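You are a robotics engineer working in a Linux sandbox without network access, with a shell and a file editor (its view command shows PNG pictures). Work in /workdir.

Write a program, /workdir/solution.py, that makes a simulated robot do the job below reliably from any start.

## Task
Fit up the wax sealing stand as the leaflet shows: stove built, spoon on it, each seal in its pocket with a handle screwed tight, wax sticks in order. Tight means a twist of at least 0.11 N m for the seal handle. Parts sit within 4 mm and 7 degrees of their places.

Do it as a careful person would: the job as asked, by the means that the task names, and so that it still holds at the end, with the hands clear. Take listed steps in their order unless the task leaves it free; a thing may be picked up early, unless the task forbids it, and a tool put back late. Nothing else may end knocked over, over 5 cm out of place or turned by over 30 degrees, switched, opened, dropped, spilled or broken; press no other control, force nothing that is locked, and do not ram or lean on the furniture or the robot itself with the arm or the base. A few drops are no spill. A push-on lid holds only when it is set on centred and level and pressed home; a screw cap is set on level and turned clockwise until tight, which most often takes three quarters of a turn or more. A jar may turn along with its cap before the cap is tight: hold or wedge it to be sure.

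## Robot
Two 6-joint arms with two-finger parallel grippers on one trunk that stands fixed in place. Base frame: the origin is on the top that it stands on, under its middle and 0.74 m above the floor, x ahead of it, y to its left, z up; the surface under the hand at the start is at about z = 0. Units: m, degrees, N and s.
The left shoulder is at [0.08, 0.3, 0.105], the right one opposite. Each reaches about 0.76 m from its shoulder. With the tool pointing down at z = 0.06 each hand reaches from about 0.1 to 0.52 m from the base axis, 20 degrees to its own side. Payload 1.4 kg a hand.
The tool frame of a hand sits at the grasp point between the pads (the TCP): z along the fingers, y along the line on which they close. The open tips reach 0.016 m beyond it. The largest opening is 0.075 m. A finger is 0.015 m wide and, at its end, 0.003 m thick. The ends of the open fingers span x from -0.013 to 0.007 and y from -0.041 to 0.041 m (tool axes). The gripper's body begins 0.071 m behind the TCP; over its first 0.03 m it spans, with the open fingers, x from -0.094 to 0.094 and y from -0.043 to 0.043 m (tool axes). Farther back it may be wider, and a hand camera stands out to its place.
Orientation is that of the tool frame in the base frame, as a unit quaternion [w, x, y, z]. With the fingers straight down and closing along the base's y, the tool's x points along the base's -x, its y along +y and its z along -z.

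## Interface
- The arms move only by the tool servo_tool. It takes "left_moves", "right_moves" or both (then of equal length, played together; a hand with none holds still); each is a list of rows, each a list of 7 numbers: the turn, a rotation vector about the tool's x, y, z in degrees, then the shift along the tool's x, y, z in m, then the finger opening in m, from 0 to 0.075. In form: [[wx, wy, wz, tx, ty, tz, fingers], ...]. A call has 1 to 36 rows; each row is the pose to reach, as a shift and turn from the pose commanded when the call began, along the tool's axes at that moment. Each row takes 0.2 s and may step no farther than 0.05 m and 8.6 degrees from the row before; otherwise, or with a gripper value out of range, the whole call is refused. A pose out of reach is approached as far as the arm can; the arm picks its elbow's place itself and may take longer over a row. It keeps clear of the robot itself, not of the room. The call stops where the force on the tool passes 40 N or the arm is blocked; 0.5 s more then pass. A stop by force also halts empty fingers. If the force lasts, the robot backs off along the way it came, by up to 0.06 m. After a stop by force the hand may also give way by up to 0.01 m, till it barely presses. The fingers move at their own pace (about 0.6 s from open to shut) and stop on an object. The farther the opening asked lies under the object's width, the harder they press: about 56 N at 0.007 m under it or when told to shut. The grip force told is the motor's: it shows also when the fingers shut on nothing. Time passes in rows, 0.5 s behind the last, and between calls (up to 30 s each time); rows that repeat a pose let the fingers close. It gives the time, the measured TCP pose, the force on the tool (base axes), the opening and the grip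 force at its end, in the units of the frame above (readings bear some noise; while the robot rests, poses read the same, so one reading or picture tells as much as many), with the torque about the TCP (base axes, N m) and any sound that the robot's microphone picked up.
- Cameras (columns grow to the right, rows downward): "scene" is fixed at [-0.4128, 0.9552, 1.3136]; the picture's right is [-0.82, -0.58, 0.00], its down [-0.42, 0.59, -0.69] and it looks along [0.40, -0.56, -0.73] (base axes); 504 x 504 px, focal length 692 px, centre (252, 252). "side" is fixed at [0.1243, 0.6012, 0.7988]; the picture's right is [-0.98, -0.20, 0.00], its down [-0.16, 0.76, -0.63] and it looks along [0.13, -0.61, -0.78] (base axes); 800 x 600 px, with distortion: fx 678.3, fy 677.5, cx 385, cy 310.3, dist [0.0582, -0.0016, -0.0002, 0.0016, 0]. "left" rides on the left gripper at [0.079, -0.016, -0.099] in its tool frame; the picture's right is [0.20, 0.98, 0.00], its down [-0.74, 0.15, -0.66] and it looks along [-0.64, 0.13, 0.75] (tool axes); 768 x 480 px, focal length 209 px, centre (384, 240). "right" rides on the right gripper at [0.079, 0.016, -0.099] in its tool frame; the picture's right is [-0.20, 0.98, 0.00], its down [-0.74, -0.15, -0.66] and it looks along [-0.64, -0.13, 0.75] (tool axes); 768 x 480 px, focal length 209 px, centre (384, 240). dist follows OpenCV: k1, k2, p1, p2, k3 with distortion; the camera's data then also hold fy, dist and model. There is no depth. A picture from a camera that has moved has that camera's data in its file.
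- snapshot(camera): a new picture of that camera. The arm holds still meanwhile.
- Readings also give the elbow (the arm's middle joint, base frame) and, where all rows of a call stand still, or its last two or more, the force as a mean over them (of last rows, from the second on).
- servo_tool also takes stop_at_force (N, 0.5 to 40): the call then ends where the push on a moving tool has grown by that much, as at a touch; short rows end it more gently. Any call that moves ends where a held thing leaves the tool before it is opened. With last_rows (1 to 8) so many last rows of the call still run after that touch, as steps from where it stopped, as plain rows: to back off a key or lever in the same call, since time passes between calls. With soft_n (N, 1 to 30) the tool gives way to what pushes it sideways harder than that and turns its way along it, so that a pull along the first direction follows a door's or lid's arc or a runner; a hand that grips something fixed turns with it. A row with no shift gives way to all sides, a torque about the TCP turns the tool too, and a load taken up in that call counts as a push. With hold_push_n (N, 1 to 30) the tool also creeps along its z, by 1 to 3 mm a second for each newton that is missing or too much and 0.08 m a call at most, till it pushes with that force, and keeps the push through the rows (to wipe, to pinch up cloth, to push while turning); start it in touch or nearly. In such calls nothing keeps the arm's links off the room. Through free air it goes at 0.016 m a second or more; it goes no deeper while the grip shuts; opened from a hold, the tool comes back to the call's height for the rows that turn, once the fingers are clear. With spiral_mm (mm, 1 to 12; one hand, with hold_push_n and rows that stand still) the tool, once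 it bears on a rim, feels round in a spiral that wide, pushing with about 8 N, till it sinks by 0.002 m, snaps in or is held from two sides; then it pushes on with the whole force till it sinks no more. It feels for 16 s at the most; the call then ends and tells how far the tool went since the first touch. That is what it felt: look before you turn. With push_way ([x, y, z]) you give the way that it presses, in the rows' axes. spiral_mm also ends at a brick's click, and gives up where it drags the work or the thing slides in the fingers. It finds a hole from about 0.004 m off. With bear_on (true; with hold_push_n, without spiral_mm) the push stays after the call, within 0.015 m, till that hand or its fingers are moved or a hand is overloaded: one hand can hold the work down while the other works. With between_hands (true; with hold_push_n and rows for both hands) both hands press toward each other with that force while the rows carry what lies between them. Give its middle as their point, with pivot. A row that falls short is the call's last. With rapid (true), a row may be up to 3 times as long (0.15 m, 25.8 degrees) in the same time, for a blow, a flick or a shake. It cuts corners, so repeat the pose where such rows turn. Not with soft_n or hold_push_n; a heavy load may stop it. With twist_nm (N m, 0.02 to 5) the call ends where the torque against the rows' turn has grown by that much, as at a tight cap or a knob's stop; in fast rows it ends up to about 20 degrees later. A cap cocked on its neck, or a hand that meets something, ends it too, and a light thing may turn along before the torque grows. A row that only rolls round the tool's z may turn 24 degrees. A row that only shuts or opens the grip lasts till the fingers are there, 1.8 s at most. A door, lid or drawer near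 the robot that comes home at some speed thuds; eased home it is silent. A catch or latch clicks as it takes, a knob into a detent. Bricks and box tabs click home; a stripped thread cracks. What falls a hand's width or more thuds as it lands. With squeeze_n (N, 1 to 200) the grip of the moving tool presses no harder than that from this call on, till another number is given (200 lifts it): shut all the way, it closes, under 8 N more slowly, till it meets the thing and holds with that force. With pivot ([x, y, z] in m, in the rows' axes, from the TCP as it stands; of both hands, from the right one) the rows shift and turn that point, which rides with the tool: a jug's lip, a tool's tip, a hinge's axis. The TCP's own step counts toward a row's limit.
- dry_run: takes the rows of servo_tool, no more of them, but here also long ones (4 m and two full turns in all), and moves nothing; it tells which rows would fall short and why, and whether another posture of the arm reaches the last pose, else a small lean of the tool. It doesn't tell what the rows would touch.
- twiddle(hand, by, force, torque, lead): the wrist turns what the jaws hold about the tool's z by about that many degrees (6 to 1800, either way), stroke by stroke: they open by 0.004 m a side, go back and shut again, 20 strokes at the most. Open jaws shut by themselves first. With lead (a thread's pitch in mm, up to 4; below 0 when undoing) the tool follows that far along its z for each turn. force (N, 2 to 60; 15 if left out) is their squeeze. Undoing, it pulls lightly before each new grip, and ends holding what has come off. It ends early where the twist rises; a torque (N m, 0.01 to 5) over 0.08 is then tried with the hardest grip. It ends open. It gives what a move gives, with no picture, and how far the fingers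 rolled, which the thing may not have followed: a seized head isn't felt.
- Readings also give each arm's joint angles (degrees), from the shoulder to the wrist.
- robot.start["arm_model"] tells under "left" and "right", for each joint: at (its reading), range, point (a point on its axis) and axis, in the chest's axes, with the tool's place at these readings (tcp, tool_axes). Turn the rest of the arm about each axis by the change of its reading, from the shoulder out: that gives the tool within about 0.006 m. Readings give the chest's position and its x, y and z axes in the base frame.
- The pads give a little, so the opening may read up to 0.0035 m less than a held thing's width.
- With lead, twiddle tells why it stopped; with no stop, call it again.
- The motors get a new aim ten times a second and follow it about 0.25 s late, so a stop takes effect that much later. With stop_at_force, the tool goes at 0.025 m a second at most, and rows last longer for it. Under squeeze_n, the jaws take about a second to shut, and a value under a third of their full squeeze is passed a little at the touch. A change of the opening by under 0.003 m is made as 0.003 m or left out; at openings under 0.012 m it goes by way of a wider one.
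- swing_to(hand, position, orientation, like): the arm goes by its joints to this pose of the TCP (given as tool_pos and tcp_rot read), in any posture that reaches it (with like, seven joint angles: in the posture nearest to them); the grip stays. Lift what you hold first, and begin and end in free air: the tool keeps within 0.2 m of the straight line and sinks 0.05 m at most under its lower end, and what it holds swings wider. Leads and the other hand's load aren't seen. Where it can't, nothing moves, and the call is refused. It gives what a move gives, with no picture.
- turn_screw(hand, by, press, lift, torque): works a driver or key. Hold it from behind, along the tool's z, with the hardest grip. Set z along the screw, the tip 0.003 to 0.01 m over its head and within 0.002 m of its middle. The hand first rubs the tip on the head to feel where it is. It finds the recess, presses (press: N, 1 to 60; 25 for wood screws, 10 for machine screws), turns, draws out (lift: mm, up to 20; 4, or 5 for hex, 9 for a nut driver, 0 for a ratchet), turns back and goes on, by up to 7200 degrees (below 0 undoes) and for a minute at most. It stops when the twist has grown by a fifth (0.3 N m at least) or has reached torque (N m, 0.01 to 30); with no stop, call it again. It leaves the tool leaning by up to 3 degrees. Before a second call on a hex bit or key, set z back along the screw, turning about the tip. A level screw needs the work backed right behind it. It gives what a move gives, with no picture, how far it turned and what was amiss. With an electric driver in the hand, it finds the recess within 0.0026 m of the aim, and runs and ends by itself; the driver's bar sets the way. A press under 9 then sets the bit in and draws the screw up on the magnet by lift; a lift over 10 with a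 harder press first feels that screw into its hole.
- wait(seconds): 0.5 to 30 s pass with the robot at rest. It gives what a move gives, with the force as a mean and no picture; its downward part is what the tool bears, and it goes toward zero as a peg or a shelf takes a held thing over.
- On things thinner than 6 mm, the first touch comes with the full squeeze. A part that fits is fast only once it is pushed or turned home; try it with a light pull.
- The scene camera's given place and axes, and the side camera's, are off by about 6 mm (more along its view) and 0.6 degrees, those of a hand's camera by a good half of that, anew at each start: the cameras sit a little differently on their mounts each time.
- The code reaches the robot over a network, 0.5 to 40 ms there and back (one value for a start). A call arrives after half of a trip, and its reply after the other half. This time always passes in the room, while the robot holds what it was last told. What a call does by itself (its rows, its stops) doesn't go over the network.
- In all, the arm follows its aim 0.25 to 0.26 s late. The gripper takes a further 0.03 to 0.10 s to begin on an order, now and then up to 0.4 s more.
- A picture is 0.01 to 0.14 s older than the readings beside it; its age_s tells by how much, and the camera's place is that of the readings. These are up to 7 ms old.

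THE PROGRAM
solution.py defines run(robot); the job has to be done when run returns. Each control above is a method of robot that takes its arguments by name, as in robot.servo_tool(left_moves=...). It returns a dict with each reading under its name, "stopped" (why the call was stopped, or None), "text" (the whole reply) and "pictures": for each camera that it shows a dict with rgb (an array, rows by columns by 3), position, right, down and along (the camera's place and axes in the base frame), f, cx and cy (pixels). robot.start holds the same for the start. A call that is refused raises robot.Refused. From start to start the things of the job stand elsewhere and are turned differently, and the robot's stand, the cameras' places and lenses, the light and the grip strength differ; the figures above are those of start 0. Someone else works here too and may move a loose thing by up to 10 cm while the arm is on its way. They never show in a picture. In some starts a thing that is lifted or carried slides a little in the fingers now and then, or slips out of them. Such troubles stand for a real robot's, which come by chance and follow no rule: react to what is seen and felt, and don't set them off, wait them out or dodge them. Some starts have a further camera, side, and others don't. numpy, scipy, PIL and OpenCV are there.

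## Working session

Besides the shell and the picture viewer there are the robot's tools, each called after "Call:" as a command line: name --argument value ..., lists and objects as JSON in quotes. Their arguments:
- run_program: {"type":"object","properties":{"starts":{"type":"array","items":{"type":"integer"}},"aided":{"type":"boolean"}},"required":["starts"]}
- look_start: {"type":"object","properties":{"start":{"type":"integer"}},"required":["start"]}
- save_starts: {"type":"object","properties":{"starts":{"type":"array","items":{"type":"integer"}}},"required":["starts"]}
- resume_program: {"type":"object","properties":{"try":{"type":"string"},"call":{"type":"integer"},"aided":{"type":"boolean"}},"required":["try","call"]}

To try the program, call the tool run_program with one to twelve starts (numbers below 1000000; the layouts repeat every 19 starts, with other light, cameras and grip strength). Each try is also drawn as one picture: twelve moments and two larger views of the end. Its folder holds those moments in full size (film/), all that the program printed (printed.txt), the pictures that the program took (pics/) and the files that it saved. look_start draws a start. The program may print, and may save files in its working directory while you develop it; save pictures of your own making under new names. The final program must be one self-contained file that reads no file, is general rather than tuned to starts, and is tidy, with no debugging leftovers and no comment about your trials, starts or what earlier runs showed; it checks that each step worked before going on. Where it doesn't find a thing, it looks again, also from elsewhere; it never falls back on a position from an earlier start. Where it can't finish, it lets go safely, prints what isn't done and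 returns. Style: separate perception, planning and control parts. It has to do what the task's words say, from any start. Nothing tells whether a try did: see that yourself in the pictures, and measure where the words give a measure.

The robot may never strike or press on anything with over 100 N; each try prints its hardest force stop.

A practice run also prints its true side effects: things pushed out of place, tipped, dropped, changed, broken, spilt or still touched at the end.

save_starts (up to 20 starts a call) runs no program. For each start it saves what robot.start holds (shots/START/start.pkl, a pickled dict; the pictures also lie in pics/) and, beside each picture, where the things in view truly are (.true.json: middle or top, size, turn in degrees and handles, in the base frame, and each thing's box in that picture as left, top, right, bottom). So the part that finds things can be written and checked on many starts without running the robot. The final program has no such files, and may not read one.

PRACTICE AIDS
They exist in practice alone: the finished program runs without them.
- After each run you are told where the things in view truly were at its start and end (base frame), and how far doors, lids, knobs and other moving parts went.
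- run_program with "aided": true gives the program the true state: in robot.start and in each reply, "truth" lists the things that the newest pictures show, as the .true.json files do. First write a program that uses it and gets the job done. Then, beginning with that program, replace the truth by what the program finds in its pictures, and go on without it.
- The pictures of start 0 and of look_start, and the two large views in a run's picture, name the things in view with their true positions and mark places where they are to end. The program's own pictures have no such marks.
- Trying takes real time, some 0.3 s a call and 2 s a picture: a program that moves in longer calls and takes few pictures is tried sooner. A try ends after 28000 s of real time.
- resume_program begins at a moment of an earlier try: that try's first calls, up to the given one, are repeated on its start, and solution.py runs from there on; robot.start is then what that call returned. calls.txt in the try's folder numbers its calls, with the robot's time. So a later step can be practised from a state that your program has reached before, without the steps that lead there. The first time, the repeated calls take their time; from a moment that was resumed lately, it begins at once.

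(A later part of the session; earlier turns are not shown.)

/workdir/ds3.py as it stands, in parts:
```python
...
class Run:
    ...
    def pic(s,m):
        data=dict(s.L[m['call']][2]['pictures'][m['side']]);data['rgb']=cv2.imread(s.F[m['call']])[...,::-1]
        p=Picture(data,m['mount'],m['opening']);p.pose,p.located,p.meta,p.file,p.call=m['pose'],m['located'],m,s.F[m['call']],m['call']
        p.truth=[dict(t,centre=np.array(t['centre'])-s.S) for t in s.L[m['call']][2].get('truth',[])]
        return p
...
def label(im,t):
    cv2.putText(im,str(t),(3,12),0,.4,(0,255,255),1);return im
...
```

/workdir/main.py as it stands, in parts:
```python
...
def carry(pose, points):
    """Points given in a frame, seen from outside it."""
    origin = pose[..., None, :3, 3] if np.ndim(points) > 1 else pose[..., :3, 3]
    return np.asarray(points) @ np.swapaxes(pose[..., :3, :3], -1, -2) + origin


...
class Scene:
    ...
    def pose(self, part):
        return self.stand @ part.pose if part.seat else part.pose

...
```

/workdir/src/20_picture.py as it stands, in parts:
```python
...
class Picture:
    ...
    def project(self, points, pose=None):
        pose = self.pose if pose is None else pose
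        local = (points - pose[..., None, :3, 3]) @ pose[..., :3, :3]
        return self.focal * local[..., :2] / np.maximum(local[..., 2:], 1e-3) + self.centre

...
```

```bash
cd /workdir && ./py tmp/audit.py '022*' | cut -c1-200
```

```text
== 022_start32 ['END [] 1224/620']
  118 again stove plate  hover 30.0 0.4 -0.2 -0.6 | -0.1 0 -0.2 [74 36 57 4 69] [-0.9 0.8 6.6]
  193 miss seal handle  pick 0 0.5 -0.8 3.4 | 0.2 -0.1 -0.1 [ 0 0 0 21 211]
  315 again red wax stic  hover 135.0 -0.8 -0.1 1.2 | 0.0 -0.3 0.0 [ 28 36 87 10 128] [-0.7 0.5 5.6]
  321 again red wax stic  hover -45.0 0.8 0.8 -0.6 | 0.2 0.5 0.0 [ 26 22 84 2 136] [-0.7 0.7 5.2]
== 022_start35 ['END [] 1270/621']
  25 weak tea light  track tea light 0.0 0.0 0.0 | 0.0 0.0 0.0 90 0.03
  26 ! tea light TROUBLE the tea light is not where it was t 110/42 attempt:2330 fill:2319 pick:2035
  42 off tea light  WITNESS 2 [ -59. -207. -54.] 0.1 0.0 -1.7 | 0 -0.9 0.0 127 0.40 0.49 T(0 0 3 t6/5)
  210 twist seal handle  stroke 4.64 -0.1 0.3 0.3 | 0.1 0 0.1 0.0245 0.17 [-0.4 0.5 -1.6] (35 -40 85 y-160 t0)
  245 twist seal handle  stroke 5.06 -1.0 0.4 0.6 | -0.1 0.1 0.0 0.0245 0.18 [-0.1 0.4 -2.9] (35 -106 85 y-117 t0)
  276 twist seal handle  stroke 3.80 0.4 -0.5 0.9 | 0 0.1 0.1 0.0245 0.18 [-0.1 0.5 -4.4] (-33 -73 85 y-116 t0)
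== 022_start36 ['END [] 1293/667']
  87 off stove leg  WITNESS 2 [ -67. -193. 6.] -0.5 0.3 -2.3 | -0.2 -0.3 0.1 62 0.53 0.66 T(-1 1 3 t11/11)
  93 again stove leg  hover -180.0 0.4 0.2 0.7 | 0.4 0.3 0.0 [73 43 19 4 88] [0. 0.1 0.1]
  209 twist seal handle  stroke 4.22 0 0 0.8 | 0.0 0.1 0.1 0.0246 0.17 [ 0.2 0.3 -0.5] (36 -40 85 y-87 t0)
  242 twist seal handle  stroke 4.22 -0.2 0.1 0.5 | -0.2 0.3 0.1 0.0246 0.19 [ 0.4 0.1 -1.7] (36 -106 85 y169 t0)
  274 twist seal handle  stroke 3.80 0.6 0.2 -0.8 | 0.1 0.2 0.0 0.0246 0.19 [ 0.4 0. -1.5] (-32 -73 85 y135 t0)
  353 again blue wax sti  hover 135.0 0.7 0.1 -1.4 | 0.1 0.3 -0.1 [ 1 14 0 0 127] [0.2 0.5 1.6]
== 022_start38 ['END [] 1319/684']
  172 weak oval seal  track oval seal 0 0 0 | 0.0 0 0 91 0.00
  173 ! oval seal TROUBLE the oval seal is not where it was t 368/226 attempt:2330 fill:2319 pick:2035
  226 twist seal handle  stroke 3.80 -0.4 -0.2 -0.1 | -0.2 0.2 0.1 0.0247 0.19 [ 0.2 0.6 -1. ] (36 -40 85 y126 t0)
  259 ! seal handle  staging seal handle right [-140. -264.9 17. ] 3.733309349510858 inf
  262 weak seal handle  track seal handle 0.3 -0.1 0 | 0.1 -0.1 0.4 261 0.38
  264 weak seal handle  track seal handle 0.3 -0.2 0.1 | 0.2 -0.3 0.8 392 0.41
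  307 weak melting spoo  track melting spoon -0.3 0.1 0 | 0 0.0 -0.2 150 0.26
  308 ! melting spoo TROUBLE the melting spoon is not where it was t 1097/550 attempt:2330 fill:2319 pick:2035
  330 slid melting spoo  WITNESS 2 [ -90. -251. -7.] -1.4 3.6 0.2 | -15.7 -1.3 9.6 130 0.39 0.47 T(1 -1 0 t19/9)
  339 weak melting spoo  track melting spoon -1.3 0.2 0.9 | -1.4 -0.2 -0.3 294 0.40
  403 weak blue wax sti  track melting spoon 0.7 -0.2 0.5 | -0.8 -0.1 1.4 445 0.37
== 022_start39 ["END ['square seal', 'seal handle'] 1139/616"]
  128 ! square seal  STOP stopped in row 8 (right hand): the held thing left the tool; the commanded pose is now the measured one 0.0 [-1.6 -1.1 -1.3]
  129 ! square seal TROUBLE stopped in row 8 (right hand): the held thing left the tool; the commanded pose is now the measured one t 312/196 attempt:2330 fill:2320 place
  144 weak square seal  track square seal 0.3 -0.1 0.0 | 0.0 0.0 -0.6 131 0.38
  145 ! square seal TROUBLE there is no way to take the square seal to its place t 356/212 attempt:2330 fill:2316 plan:2310
  147 weak square seal  track square seal 0.2 -0.2 0.0 | 0.1 0.0 -1.1 111 0.37
  150 ! square seal TROUBLE there is no way to take the square seal to its place t 369/220 attempt:2330 fill:2316 plan:2310
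  152 weak square seal  track seal handle -0.2 0.3 0.0 | 0.0 0 0 216 0.17
  167 ! square seal TROUBLE there is no way to take the square seal to its place t 402/233 attempt:2330 fill:2316 plan:2310
  207 weak seal handle  track seal handle 0.0 -0.1 0 | 0 0.0 0 99 0.17
  208 ! seal handle TROUBLE the seal handle is not where it was t 474/287 attempt:2330 fill:2319 pick:2035
  300 ! melting spoo  seated False (24 83 88 y-90 t0)
  360 again blue wax sti  hover 45.0 1.8 0.3 1.4 | -0.2 0.3 0.0 [ 24 27 81 3 167] [ 0.1 0.1 -1.9]
== 022_start41 ['END [] 1381/719']
  57 again stove leg  hover 150.0 0.5 -0.4 -0.8 | 0.1 -0.1 0.2 [69 50 11 4 10] [ 0.1 -0. 0.8]
  81 again stove leg  hover 120.0 1.7 -0.5 0.9 | 0.1 0 -0.1 [72 21 0 0 41] [-0.7 0.4 6. ]
  179 weak seal handle  track seal handle 0 -0.1 0 | 0 0.0 0 101 0.28
  180 ! seal handle TROUBLE the seal handle is not where it was t 399/263 attempt:2330 fill:2319 pick:2035
  182 weak seal handle  track seal handle -0.2 0.5 0.2 | 0.0 0.0 -0.2 306 0.30
  183 weak seal handle  track seal handle 1.3 -1.8 -0.2 | -0.2 0 -1.5 344 0.40
  220 weak seal handle  track seal handle 0.1 -0.2 0.0 | 0.0 0 -0.1 82 0.20
  221 ! seal handle TROUBLE the seal handle is not where it was t 644/362 attempt:2330 fill:2319 pick:2035
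  292 ! seal handle  staging melting spoon right [-158.5 -57.2 9.2] 1.3492241748235518 inf
  360 again green wax st  hover 135.0 -0.2 0.3 0.1 | 0.2 0.2 0 [ 15 28 87 3 106] [-0.8 0.3 3. ]
  376 ! blue wax sti  STOP stopped in row 5 (left hand): the held thing left the tool; the commanded pose is now the measured one 0.0 [ 0.4 -0.3 -1.6]
  377 ! blue wax sti TROUBLE stopped in row 5 (left hand): the held thing left the tool; the commanded pose is now the measured one t 1302/671 attempt:2330 fill:2320 place
  392 miss blue wax sti  pick 0 0.6 -0.1 3.2 | 0.0 -0.2 0.0 [ 0 8 20 16 164]
== 022_start43 ['END [] 1459/823']
  211 ! seal handle  staging seal handle right [-180. -184.9 17. ] 1.772584600804287 inf
  260 ! seal handle  staging seal handle right [-180. -184.9 17. ] 2.2066432493724304 inf
  319 slid melting spoo  WITNESS 2 [ -98. -169. -5.] -0.9 1.2 -0.8 | -5.5 -2.5 2.0 123 0.33 0.55 T(0 -0 1 t7/1)
  322 ! melting spoo TROUBLE a pose is out of reach t 1136/611 attempt:2330 fill:2320 place:2206 insert:2171 line:1877 path_of:1813
  340 slid melting spoo  WITNESS 2 [ -98. -165. -5.] -1.2 1.4 -0.3 | -6.4 -1.4 2.5 128 0.50 0.57 T(1 -1 -0 t7/1)
  343 ! melting spoo TROUBLE a pose is out of reach t 1209/658 attempt:2330 fill:2320 place:2206 insert:2171 line:1877 path_of:1813
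  361 slid melting spoo  WITNESS 2 [ -97. -167. -3.] -2.2 2.2 0.4 | -10.0 -1.9 3.8 121 0.36 0.56 T(0 -1 0 t11/1)
  362 ! melting spoo TROUBLE a pose is out of reach t 1274/696 attempt:2330 fill:2320 place:2206 insert:2175 settle:1886 line:1877 path_of:1813
== 022_start46 ['END [] 1269/677']
  85 again stove leg  hover 120.0 1.4 0.8 -0.3 | 0.1 -0.1 0 [67 46 7 4 21] [ 0. -0. 0.3]
  194 weak seal handle  track seal handle 0.1 -0.2 0.0 | 0.1 0 0.7 178 0.41
  196 weak seal handle  track seal handle 0.1 -0.3 0.0 | 0.1 0.0 0.7 239 0.40
  220 twist seal handle  stroke 3.75 -0.8 0.6 -0.8 | -0.1 0.2 0.1 0.0248 0.18 [0.3 0.5 1.4] (36 -40 85 y138 t0)
  223 weak seal handle  track seal handle 0.0 0 0 | 0 0.0 0.0 87 0.12
  224 ! seal handle TROUBLE the seal handle is not where it was t 611/359 attempt:2330 fill:2319 pick:2035
  230 weak seal handle  track seal handle -0.1 0 0 | 0.0 0 0.0 91 0.13
  231 ! seal handle TROUBLE the seal handle is not where it was t 630/370 attempt:2330 fill:2319 pick:2035
  247 slid seal handle  WITNESS 1 [ 78. 18. -100.] -3.4 -0.1 -5.5 | 0.0 -5.7 0.0 53 0.34 0.51 T(-2 1 -1 t13/8)
  248 off seal handle  in hand -0.1 0 -0.1 | 0.0 -0.1 0.0 54 0.30 0.30 0.1 0.0244 T(-3 2 -1 t9/4)
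  253 slid seal handle  WITNESS 1 [ 78. 18. -100.] 3.7 0 5.0 | 0.0 5.5 0.0 38 0.25 0.50 T(0 0 0 t2/3)
  255 again seal handle  hover 150.0 0.2 -0.8 0.3 | -0.2 -0.4 -0.2 [ 0 11 24 40 253] [0.2 0.1 4.9]
  260 weak seal handle  track seal handle 0.2 0.2 -0.2 | -0.1 -0.2 0.0 159 0.39
  274 twist seal handle  stroke 4.64 -1.0 0.1 -1.9 | -0.1 0.1 0.1 0.0244 0.18 [0.3 0.5 0.2] (36 -106 85 y171 t0)
  317 slid melting spoo  WITNESS 2 [ -98. -228. -45.] 0.8 -2.4 -0.6 | 10.9 2.0 -3.8 150 0.25 0.55 T(0 0 0 t12/11)
```

```bash
cd /workdir && grep -n "square" runs/022_start39/my.txt | sed -n 1,60p | cut -c1-220 | grep -v stock; echo; awk '/^melting spoon/,/^red wax/' runs/022_start38/my.txt | cut -c1-200; tail -22 runs/022_start38/my.txt | cut -c1-200
```

```text
14:      square seal [ -51. -180.   23.] [ 0. -0.  1.] 353 0.38 0.80 True
15:      square seal [  85. -215.   22.] [ 0. -0.  1.] 350 0.75 0.81 True
119:square seal right 1.82 [[16.0, 25.0, 96.0, 31.0, 87.0, -12.0], [38.0, 32.0, 79.0, 40.0, 86.0, -12.0]] t 294/185
120:    track square seal 0.1 -0.0 -0.0 | 0.0 -0.0 0.0 88 0.77
122:    track square seal 0.1 -0.0 -0.1 | 0.0 -0.1 0.1 174 0.79
124:    track square seal 0.2 -0.0 -0.1 | 0.0 -0.1 0.1 250 0.76
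133:      square seal [ 36. -40.  45.] [ 0. -0.  1.] 255 0.15 -0.62 True
134:      square seal [  83. -140.   23.] [-0.1  0.1  1. ] 133 0.43 0.60 False
135:      square seal [ 42. 151.  53.] [ 0. -0.  1.] 146 0.31 0.07 True
136:      square seal [ 59. 151.  53.] [0. 0. 1.] 159 0.23 0.05 True
137:      square seal [ 41. 135.  59.] [ 0.8 -0.6  0.3] 149 0.35 0.03 False
138:      square seal [  80. -139.   20.] [-1.  0.  0.] 106 0.46 0.64 False
139:      square seal [  73. -151.   40.] [-1.  0. -0.] 158 0.18 0.02 False
140:      square seal [ 45. 150.  50.] [-1.  0.  0.] 122 0.29 0.17 False
141:      square seal [ 33. 146.  50.] [-0. -1. -0.] 119 0.26 -0.12 False
142: seek 0.13 [('square seal', array([  80., -139.,   20.]), '(85 -140 20 y-59 t90)')]
144:    track square seal 0.3 -0.1 0.0 | 0.0 0.0 -0.6 131 0.38
145:TROUBLE there is no way to take the square seal to its place t 356/212 attempt:2330 fill:2316 plan:2310
147:    track square seal 0.2 -0.2 0.0 | 0.1 0.0 -1.1 111 0.37
149:    track square seal 0.0 -0.2 0.0 | 0.0 -0.0 -1.0 97 0.43
150:TROUBLE there is no way to take the square seal to its place t 369/220 attempt:2330 fill:2316 plan:2310
153:    track square seal -0.0 -0.2 -0.0 | 0.1 -0.0 -0.9 106 0.45
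166:    track square seal -0.1 -0.1 -0.0 | 0.0 -0.0 -0.5 117 0.43
167:TROUBLE there is no way to take the square seal to its place t 402/233 attempt:2330 fill:2316 plan:2310
169:    track square seal 0.0 0.0 0.0 | 0.0 -0.0 -0.2 113 0.43
376:    track square seal 0.0 0.2 -0.1 | 0.1 -0.0 0.6 206 0.47
377:END ['square seal', 'seal handle'] 1139/616

melting spoon left 1.92 [[82.0, 23.0, 100.0, 39.0, 89.0, -33.0], [33.0, 14.0, 95.0, 54.0, 78.0, -59.0]] t 1084/545
    track melting spoon -0.3 0.1 -0.0 | -0.0 0.0 -0.2 150 0.26
TROUBLE the melting spoon is not where it was t 1097/550 attempt:2330 fill:2319 pick:2035
 survey 1 0.24 2 0
   route cost 17.3
 survey 21 0.28 3 0
      melting spoon [-234. -105.   11.] [ 0.1 -0.   1. ] 512 0.64 0.54 False
      melting spoon [-234. -105.   10.] [0.1 0.  1. ] 513 0.64 0.55 False
      melting spoon [-234. -105.   10.] [0.1 0.  1. ] 511 0.63 0.55 False
      melting spoon [-246. -129.   10.] [-0.1 -0.   1. ] 497 0.18 0.09 True
      melting spoon [-243. -135.   10.] [-0.1  0.   1. ] 513 0.15 0.15 True
      melting spoon [-262. -185.    6.] [-0.1 -0.   1. ] 487 0.45 0.04 True
 seek 0.13 [('melting spoon', array([-234., -105.,   10.]), '(-234 -106 11 y-108 t2)')]
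melting spoon left 1.97 [[81.0, 17.0, 110.0, 25.0, 83.0, -30.0], [30.0, 10.0, 101.0, 47.0, 69.0, -60.0]] t 1119/563
   route cost 294.5
    track melting spoon -0.2 0.1 0.1 | 0.1 -0.0 -0.3 148 0.52
  pick 0.03 1.9 0.2 1.1 | -0.1 -0.4 -0.0 [ 0 11  0  0 99]
    track melting spoon -0.1 0.1 0.1 | 0.1 -0.0 -0.3 294 0.53
  pick 0.012 -1.4 1.1 0.0 | -0.1 -0.2 -0.1 [ 0  0  0  0 84]
    track melting spoon -0.1 0.1 0.0 | 0.0 0.0 -0.3 413 0.52
  pick 0 -1.0 -0.9 0.7 | -0.1 -0.0 0.0 [ 0  0  0  0 74]
  gripped 0.0101 0.012
   in hand 2.2 -0.3 -0.9 | 1.5 1.2 -0.8 42 0.57 0.65 2.8 0.0099 DOUBT T(1 1 0 t4/9)
   in hand 1.3 0.3 -1.9 | -1.4 0.1 1.0 43 0.50 0.64 2.5 0.0099 DOUBT T(-0 2 -1 t1/8)
   WITNESS 2 [ -90. -251.   -7.] -1.4 3.6 0.2 | -15.7 -1.3 9.6 130 0.39 0.47 T(1 -1 0 t19/9)
   in hand 0.1 -0.0 -0.0 | 0.1 0.2 0.1 53 0.44 0.44 0.4 0.0099  T(1 0 -1 t2/28)
  hover 90.0 0.8 -0.2 -0.0 | 0.2 0.1 -0.2 [36 52  0 27 98] [0.1 0.3 0.8]
   in hand 0.2 -0.0 0.0 | 0.0 0.2 0.1 52 0.44 0.44 0.3 0.0099  T(1 1 -1 t2/29)
  felt -2.7 1.1 -3.7 | 0.1 0.1 0.0 [0.1 0.2 1.6] [-0.   0.3  0.4]
   in hand -0.1 0.0 -0.3 | -0.0 -0.5 0.1 54 0.42 0.42 0.7 0.0099  T(1 1 -2 t1/30)
  down -3.1 0.5 -6.9 | -0.8 0.2 0.1 [0.4 0.4 4.3] [0.  0.4 1.3]
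   in hand -0.1 0.0 -0.1 | -0.1 -0.1 0.1 53 0.28 0.28 0.2 0.0099  T(1 1 -2 t2/30)
  down -1.9 0.3 -8.6 | 0.2 0.2 -0.2 [-2.4  1.1  3.8] [0.1 0.4 2. ]
    track melting spoon -1.3 0.2 0.9 | -1.4 -0.2 -0.3 294 0.40
  seated True (22 82 91 y-91 t29)
red wax stick left 0.82 [[9.0, -5.0, 120.0, 37.0, 94.0, 7.0], [42.0, -1.0, 113.0, 47.0, 108.0, 37.0]] t 1187/604
  pick 0 0.3 -0.2 0.7 | -0.2 0.1 -0.3 [  0  14  66  28 123]
  gripped 0.0103 0.011
   in hand -0.3 0.5 0.0 | -0.2 -0.2 0.1 71 0.55 0.55 0.6 0.0103  T(1 -1 0 t0/0)
   in hand -0.3 0.8 -0.0 | -0.4 -0.2 0.1 71 0.58 0.63 0.8 0.0103  T(1 -0 -1 t8/8)
   in hand -0.3 0.8 0.0 | -0.4 -0.2 0.1 71 0.59 0.59 0.9 0.0101  T(1 0 -0 t8/8)
  hover 135.0 0.7 0.7 0.5 | -0.0 0.1 0.1 [  4  30  85   3 189] [-0.1  0.3 -0.3]
   in hand 0.5 0.4 -0.2 | -0.2 0.3 0.1 51 0.50 0.50 0.7 0.0101  T(-0 0 -1 t1/1)
  felt 0.2 -0.2 -11.9 | 0.0 1.0 0.2 [-0.5 -0.4  0.5] [ 0.   0.4 -0.8]
   in hand 0.7 0.6 -0.2 | -0.3 0.4 0.1 43 0.56 0.56 1.0 0.0101  T(-1 -1 -1 t1/0)
  down -0.4 0.0 -20.5 | -0.1 0.6 0.1 [ 0.7 -1.8  1.2] [ 0.   0.3 -1.7]
    track blue wax stick -0.0 -0.0 -0.0 | -0.2 -0.0 -0.3 169 0.58
  seated True (-44 32 64 y-91 t0)
inspect 1281/672
 survey 7 0.24 5 0
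    track red wax stick -0.2 0.1 -0.2 | 0.2 -0.3 1.6 178 0.71
    track green wax stick 0.0 0.3 -0.2 | 0.1 -0.4 1.1 169 0.76
    track blue wax stick -0.1 0.4 -0.2 | 0.1 0.0 1.0 143 0.69
    track seal handle -0.9 0.0 0.5 | 0.1 1.1 0.0 315 0.61
    track seal handle -0.3 -0.1 -0.3 | 0.0 0.5 -0.0 466 0.61
    track seal handle -0.8 0.1 -0.3 | -0.0 0.5 0.0 463 0.53
    track melting spoon 0.7 -0.2 0.5 | -0.8 -0.1 1.4 445 0.37
END [] 1319/684
```

```bash
cd /workdir && cat ds2.py | head -40; cat > tmp/sp1.py <<'EOF'
from ds3 import *
ims=[]
for run in sys.argv[1:]:
    R=Run(run)
    M=[m for m in R.M if m['load'] and m['load'][0]=='melting spoon']
    a,b=M[0]['call'],M[-1]['call'];side=M[0]['side']
    W=[m for m in R.M if a<=m['call']<=b and m['side']!=side]
    after=[m for m in R.M if m['call']>b][:2]
    print(run,[m['call'] for m in M],[m['call'] for m in W],[m['call'] for m in after])
    last=M[1]
    for m in [M[0],M[1]]+W[:1]+[M[-1]]+after:
        p=R.pic(m)
        h=m if m['load'] else last
        if m['load']: last=m
        P=h['tool']@h['load'][1]
        c=p.project(carry(P,[[.01,0,.012]]))[0].round().astype(int)
        d=np.linalg.norm(P[:3,3]-p.pose[:3,3]);r=int(209*.04/d)+6
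        raw=cv2.copyMakeBorder(cv2.imread(p.file),200,200,200,200,cv2.BORDER_CONSTANT)
        im=cv2.resize(raw[c[1]+200-r:c[1]+200+r,c[0]+200-r:c[0]+200+r],(250,250),interpolation=cv2.INTER_CUBIC)
        ims.append(label(im,f"{run[4:]} {m['call']} {m['side'][0]}"))
    while len(ims)%6: ims.append(np.zeros((250,250,3),np.uint8))
cv2.imwrite('/workdir/tmp/a.png',np.vstack([np.hstack(ims[i:i+6]) for i in range(0,len(ims),6)]))
EOF
./py tmp/sp1.py 022_start38 022_start46 021_start88 022_start35
```

```text
import sys,pickle,glob,json
sys.path.insert(0,'/workdir')
from main import *
import main
main.log=lambda *a:print(*a)
def load(run,sel=None):
    d=glob.glob(f'/workdir/runs/{run}*')[0];L=pickle.load(open(d+'/log.pkl','rb'));M=pickle.load(open(d+'/pics.pkl','rb'))
    files=[f for f in sorted(glob.glob(d+'/pics/*.png'),key=lambda f:int(f.split('/')[-1].split('_')[0])) if '/000_' not in f]
    snaps=[i for i,l in enumerate(L) if l[0]=='snapshot'];assert len(files)==len(snaps),(len(files),len(snaps));F=dict(zip(snaps,files));P=[]
    for n,m in enumerate(M):
        if sel is not None and n not in sel: continue
        data=dict(L[m['call']][2]['pictures'][m['side']]);data['rgb']=cv2.imread(F[m['call']])[...,::-1]
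        p=Picture(data,m['mount'],m['opening']);p.pose,p.located,p.meta,p.file,p.n=m['pose'],m['located'],m,F[m['call']],n;P.append(p)
    T={}
    for n,k,r in L:
        for t in r.get('truth',[]): T.setdefault((t['name'],)+tuple(np.round(np.array(t['centre'][:2])/.01)),t)
    S=[np.array(t['centre'])*[1,1,0] for t in T.values() if t['name']=='sealing stand']
    return P,[dict(t,centre=np.array(t['centre'])-S[0]) for t in T.values()] if S else []
RUNS=['017_start%d'%i for i in (22,24,27,28,29,31,33,37)]
def crop(p,c,size=60,zoom=3,draw=()):
    u=p.project(np.array([c]))[0];A=np.array([[zoom,0,size*zoom/2-zoom*u[0]],[0,zoom,size*zoom/2-zoom*u[1]]])
    im=cv2.warpAffine(np.clip(p.rgb,0,255).astype(np.uint8)[...,::-1].copy(),A,(int(size*zoom),)*2,flags=cv2.INTER_CUBIC)
    for shape,pose,col in draw:
        pts,_=shape.outline(carry(inv(pose),p.pose[:3,3]))
        for q in p.project(carry(pose,pts))@A[:,:2].T+A[:,2]: cv2.circle(im,tuple(np.round(q).astype(int)),0,col,-1)
    return im
def grid(ims,cols,out):
    ims=list(ims)+[0*ims[0]]*(-len(ims)%cols);cv2.imwrite(out,np.vstack([np.hstack(ims[i:i+cols]) for i in range(0,len(ims),cols)]))
KINDS={k.name:k for k in [TEA_LIGHT,PLATE,HANDLE,SPOON,LEG,*SEALS.values(),*STICKS.values()]}
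def gt(): return {**pickle.load(open('/workdir/tmp/gt0.pkl','rb')),**pickle.load(open('/workdir/tmp/gt1.pkl','rb'))}
022_start38 [579, 582, 591, 593, 595, 597, 599] [586] [602, 604]
022_start46 [573, 576, 581, 583, 585, 587, 589] [578] [592, 594]
021_start88 [588, 591, 600, 602, 604, 606, 608] [596] [611, 613]
022_start35 [520, 523, 530, 532, 534] [526] [537, 539]
```

View /workdir/tmp/a.png

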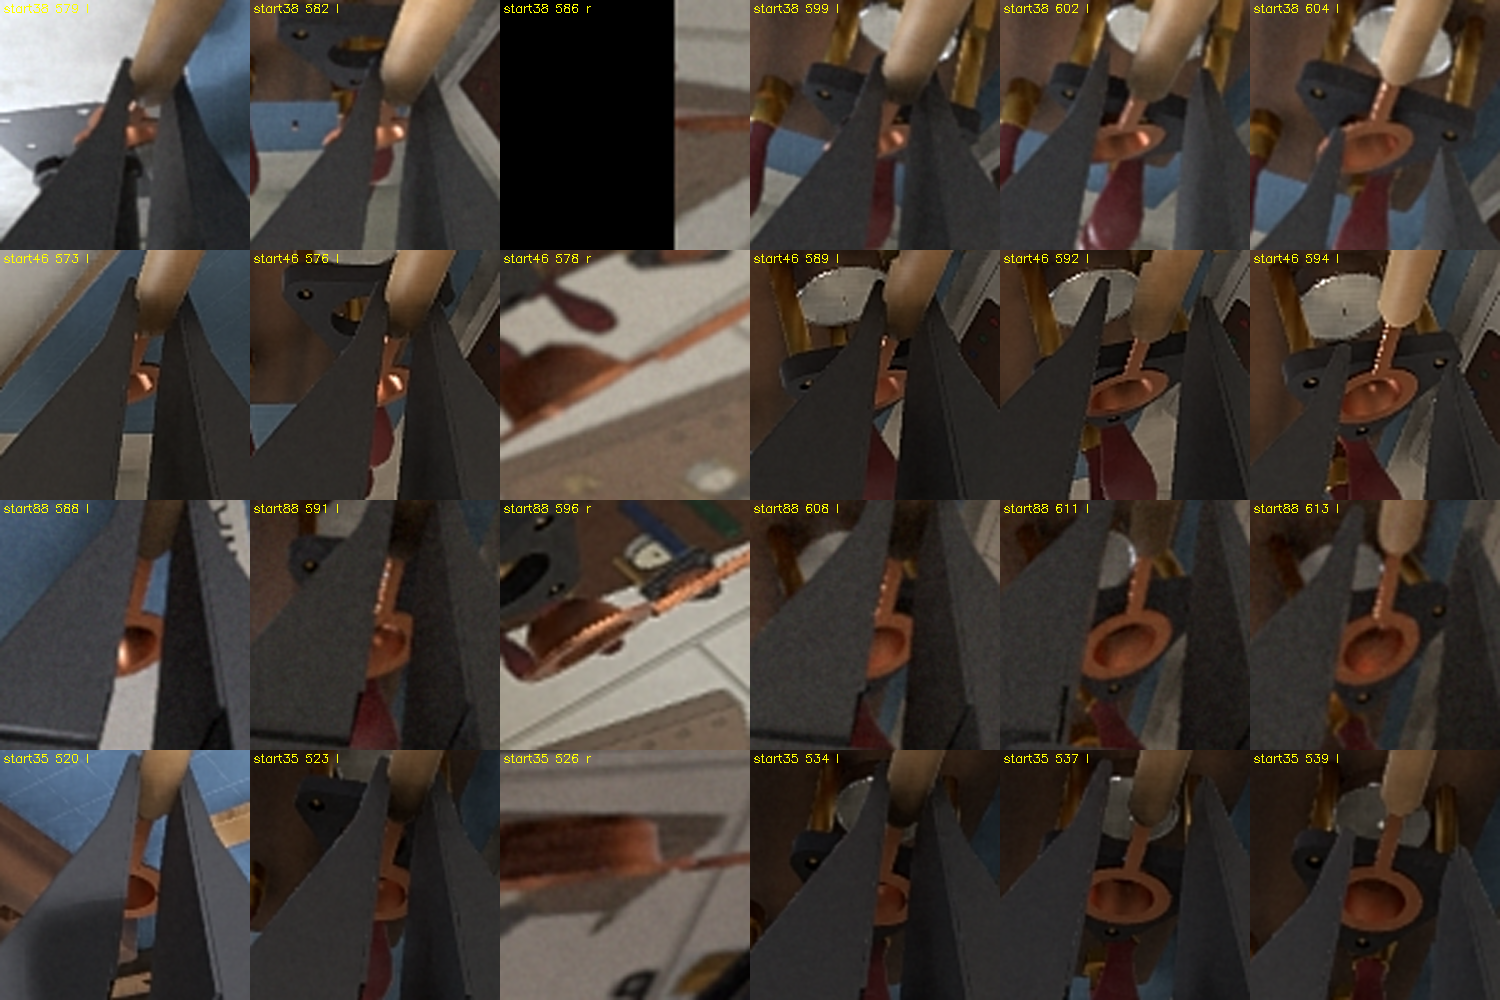

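```bash
cd /workdir && wc -l src/* && cat src/80_job.py
```

```text
   149 src/00_head.py
    15 src/01_dev.py
    74 src/05_solid.py
   361 src/10_things.py
   305 src/20_picture.py
    69 src/30_fit.py
   105 src/35_scene.py
   192 src/37_find.py
   176 src/40_kin.py
   269 src/45_plan.py
   190 src/60_arm.py
   348 src/70_skills.py
   113 src/80_job.py
  2366 total
# ================================================================================================= the job's steps

class Job:
    MOST_FAILURES = 8  # at one seat

    def __init__(self, robot):
        self.scene = Scene()
        self.worker = Worker(robot, self.scene)
        self.upset = None  # where trouble came up that is not yet cleared
        self.failures = Counter()

    def is_done(self, seat):
        part = self.scene.occupant(seat)
        return part is not None and (part.tight or not seat.thread)

    def next_seat(self):
        return next((seat for seat in SEATS if not self.is_done(seat) and self.failures[seat] < self.MOST_FAILURES
                     and all(map(self.scene.occupant, seat.covers))), None)

    def take_stock(self):
        pictures = self.worker.survey(self.scene.ground(0.05), 0.31, 1, self.worker.get_bearings(), 3)
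        self.scene.place_leaflet(pictures)
        Finder(self.scene, pictures).find(self.scene.parts)
        log('stock', [(p.kind.name, p.pose is not None and (carry(p.pose, p.kind.middle) * 1e3).round(), p.pose is not None and true_at(p, self.scene)) for p in self.scene.parts])
        self.worker.seek(self.scene.parts)
        self.scene.unseen = []

    def at_hand(self, kind):
        """The loose parts of a kind; they are sought if none is known."""
        parts = [part for part in self.scene.parts if part.kind is kind and not part.seat]
        if all(part.pose is None for part in parts):
            self.worker.seek(parts)
        if all(part.pose is None for part in parts):
            raise Impasse(f'no {kind.name} is to be found')
        return [part for part in parts if part.pose is not None]

    def plan(self, seat):
        """The part that goes to a seat most easily, and the plan for it. One is staged first if that is far easier."""
        def cheapest(planner):
            plans = {part: planner(self.worker.arms, kind, part.pose, targets, reliefs[part]) for part in reliefs}
            options = [(plan.cost, part, plan) for part, plan in plans.items() if plan]
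            return min(options, key=itemgetter(0), default=(np.inf, None, None))

        kind = seat.kind
        for stagings in range(3):
            targets = self.scene.stand @ seat.pose @ kind.symmetry
            reliefs = {part: Relief(self.scene.bodies([part])) for part in self.at_hand(kind)}
            direct = cheapest(plan_move)
            cost, part, plan = cheapest(plan_staging) if direct[0] > 6 and stagings < 2 else direct
            if cost + 2 >= direct[0]:
                break
            log(' staging', part.kind.name, plan.arm.side, plan.target[:3, 3] * 1e3, cost, direct[0])
            self.worker.pick(part, plan)
            self.worker.set_down(plan.arm, plan.target)
        if direct[2] is None:
            self.worker.review(reliefs)
            raise Impasse(f'there is no way to take the {kind.name} to its place')
        return direct[1:]

    def fill(self, seat):
        """Bring a loose part to a seat, and screw it down if the seat has a thread."""
        if not self.scene.occupant(seat) and not any(self.scene.accept(part, seat) for part in self.at_hand(seat.kind)):
            part, plan = self.plan(seat)
            log(part.kind.name, plan.arm.side, '%.2f' % plan.cost, deg(plan.arm.path_of(np.array([part.pose, plan.target]) @ plan.grasp)).round().tolist(), 't', now(self))
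            turn = inv(self.scene.stand @ seat.pose) @ plan.target
            self.worker.pick(part, plan)
            self.worker.place(plan.arm, seat, turn)
        if not self.is_done(seat):
            self.worker.tighten(self.scene.occupant(seat))

    def attempt(self, action, *arguments):
        """Try an action, after clearing up any earlier trouble; returns the trouble that it ran into, if any."""
        try:
            if self.upset is not None:
                self.worker.recover(self.upset)
                self.upset = None
            action(*arguments)
        except Trouble as trouble:
            print(f'Trouble: {trouble}.')
            log('TROUBLE', trouble, 't', now(self), where())
            dev_cap(self)
            arm = self.worker.arms[0]
            arm.kinematics.shun(arm.joints, 0.3)
            self.upset = arm.tool[:3, 3] if self.upset is None else self.upset
            return trouble

    def build(self):
        """Fill the seats; then inspect the stand, and do again what is amiss."""
        for _ in range(3):
            while seat := self.next_seat():
                if trouble := self.attempt(self.fill, seat):
                    self.failures[seat] += 3 if isinstance(trouble, Impasse) else 1
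            log('inspect', now(self))
            if not self.attempt(self.worker.review, self.scene.parts) and not self.next_seat():
                break

    def do(self):
        try:
            self.take_stock()
        except Trouble as trouble:
            print(f'Trouble: {trouble}.')
        else:
            self.build()
        for _ in range(3):
            if not self.attempt(self.worker.withdraw):
                break
        undone = [seat.kind.name for seat in SEATS if not self.is_done(seat)]
        print(f'Not done: {", ".join(undone)}.' if undone else 'The stand is fitted up.')
        log('END', undone, now(self))


def run(robot):
    Job(robot).do()
```

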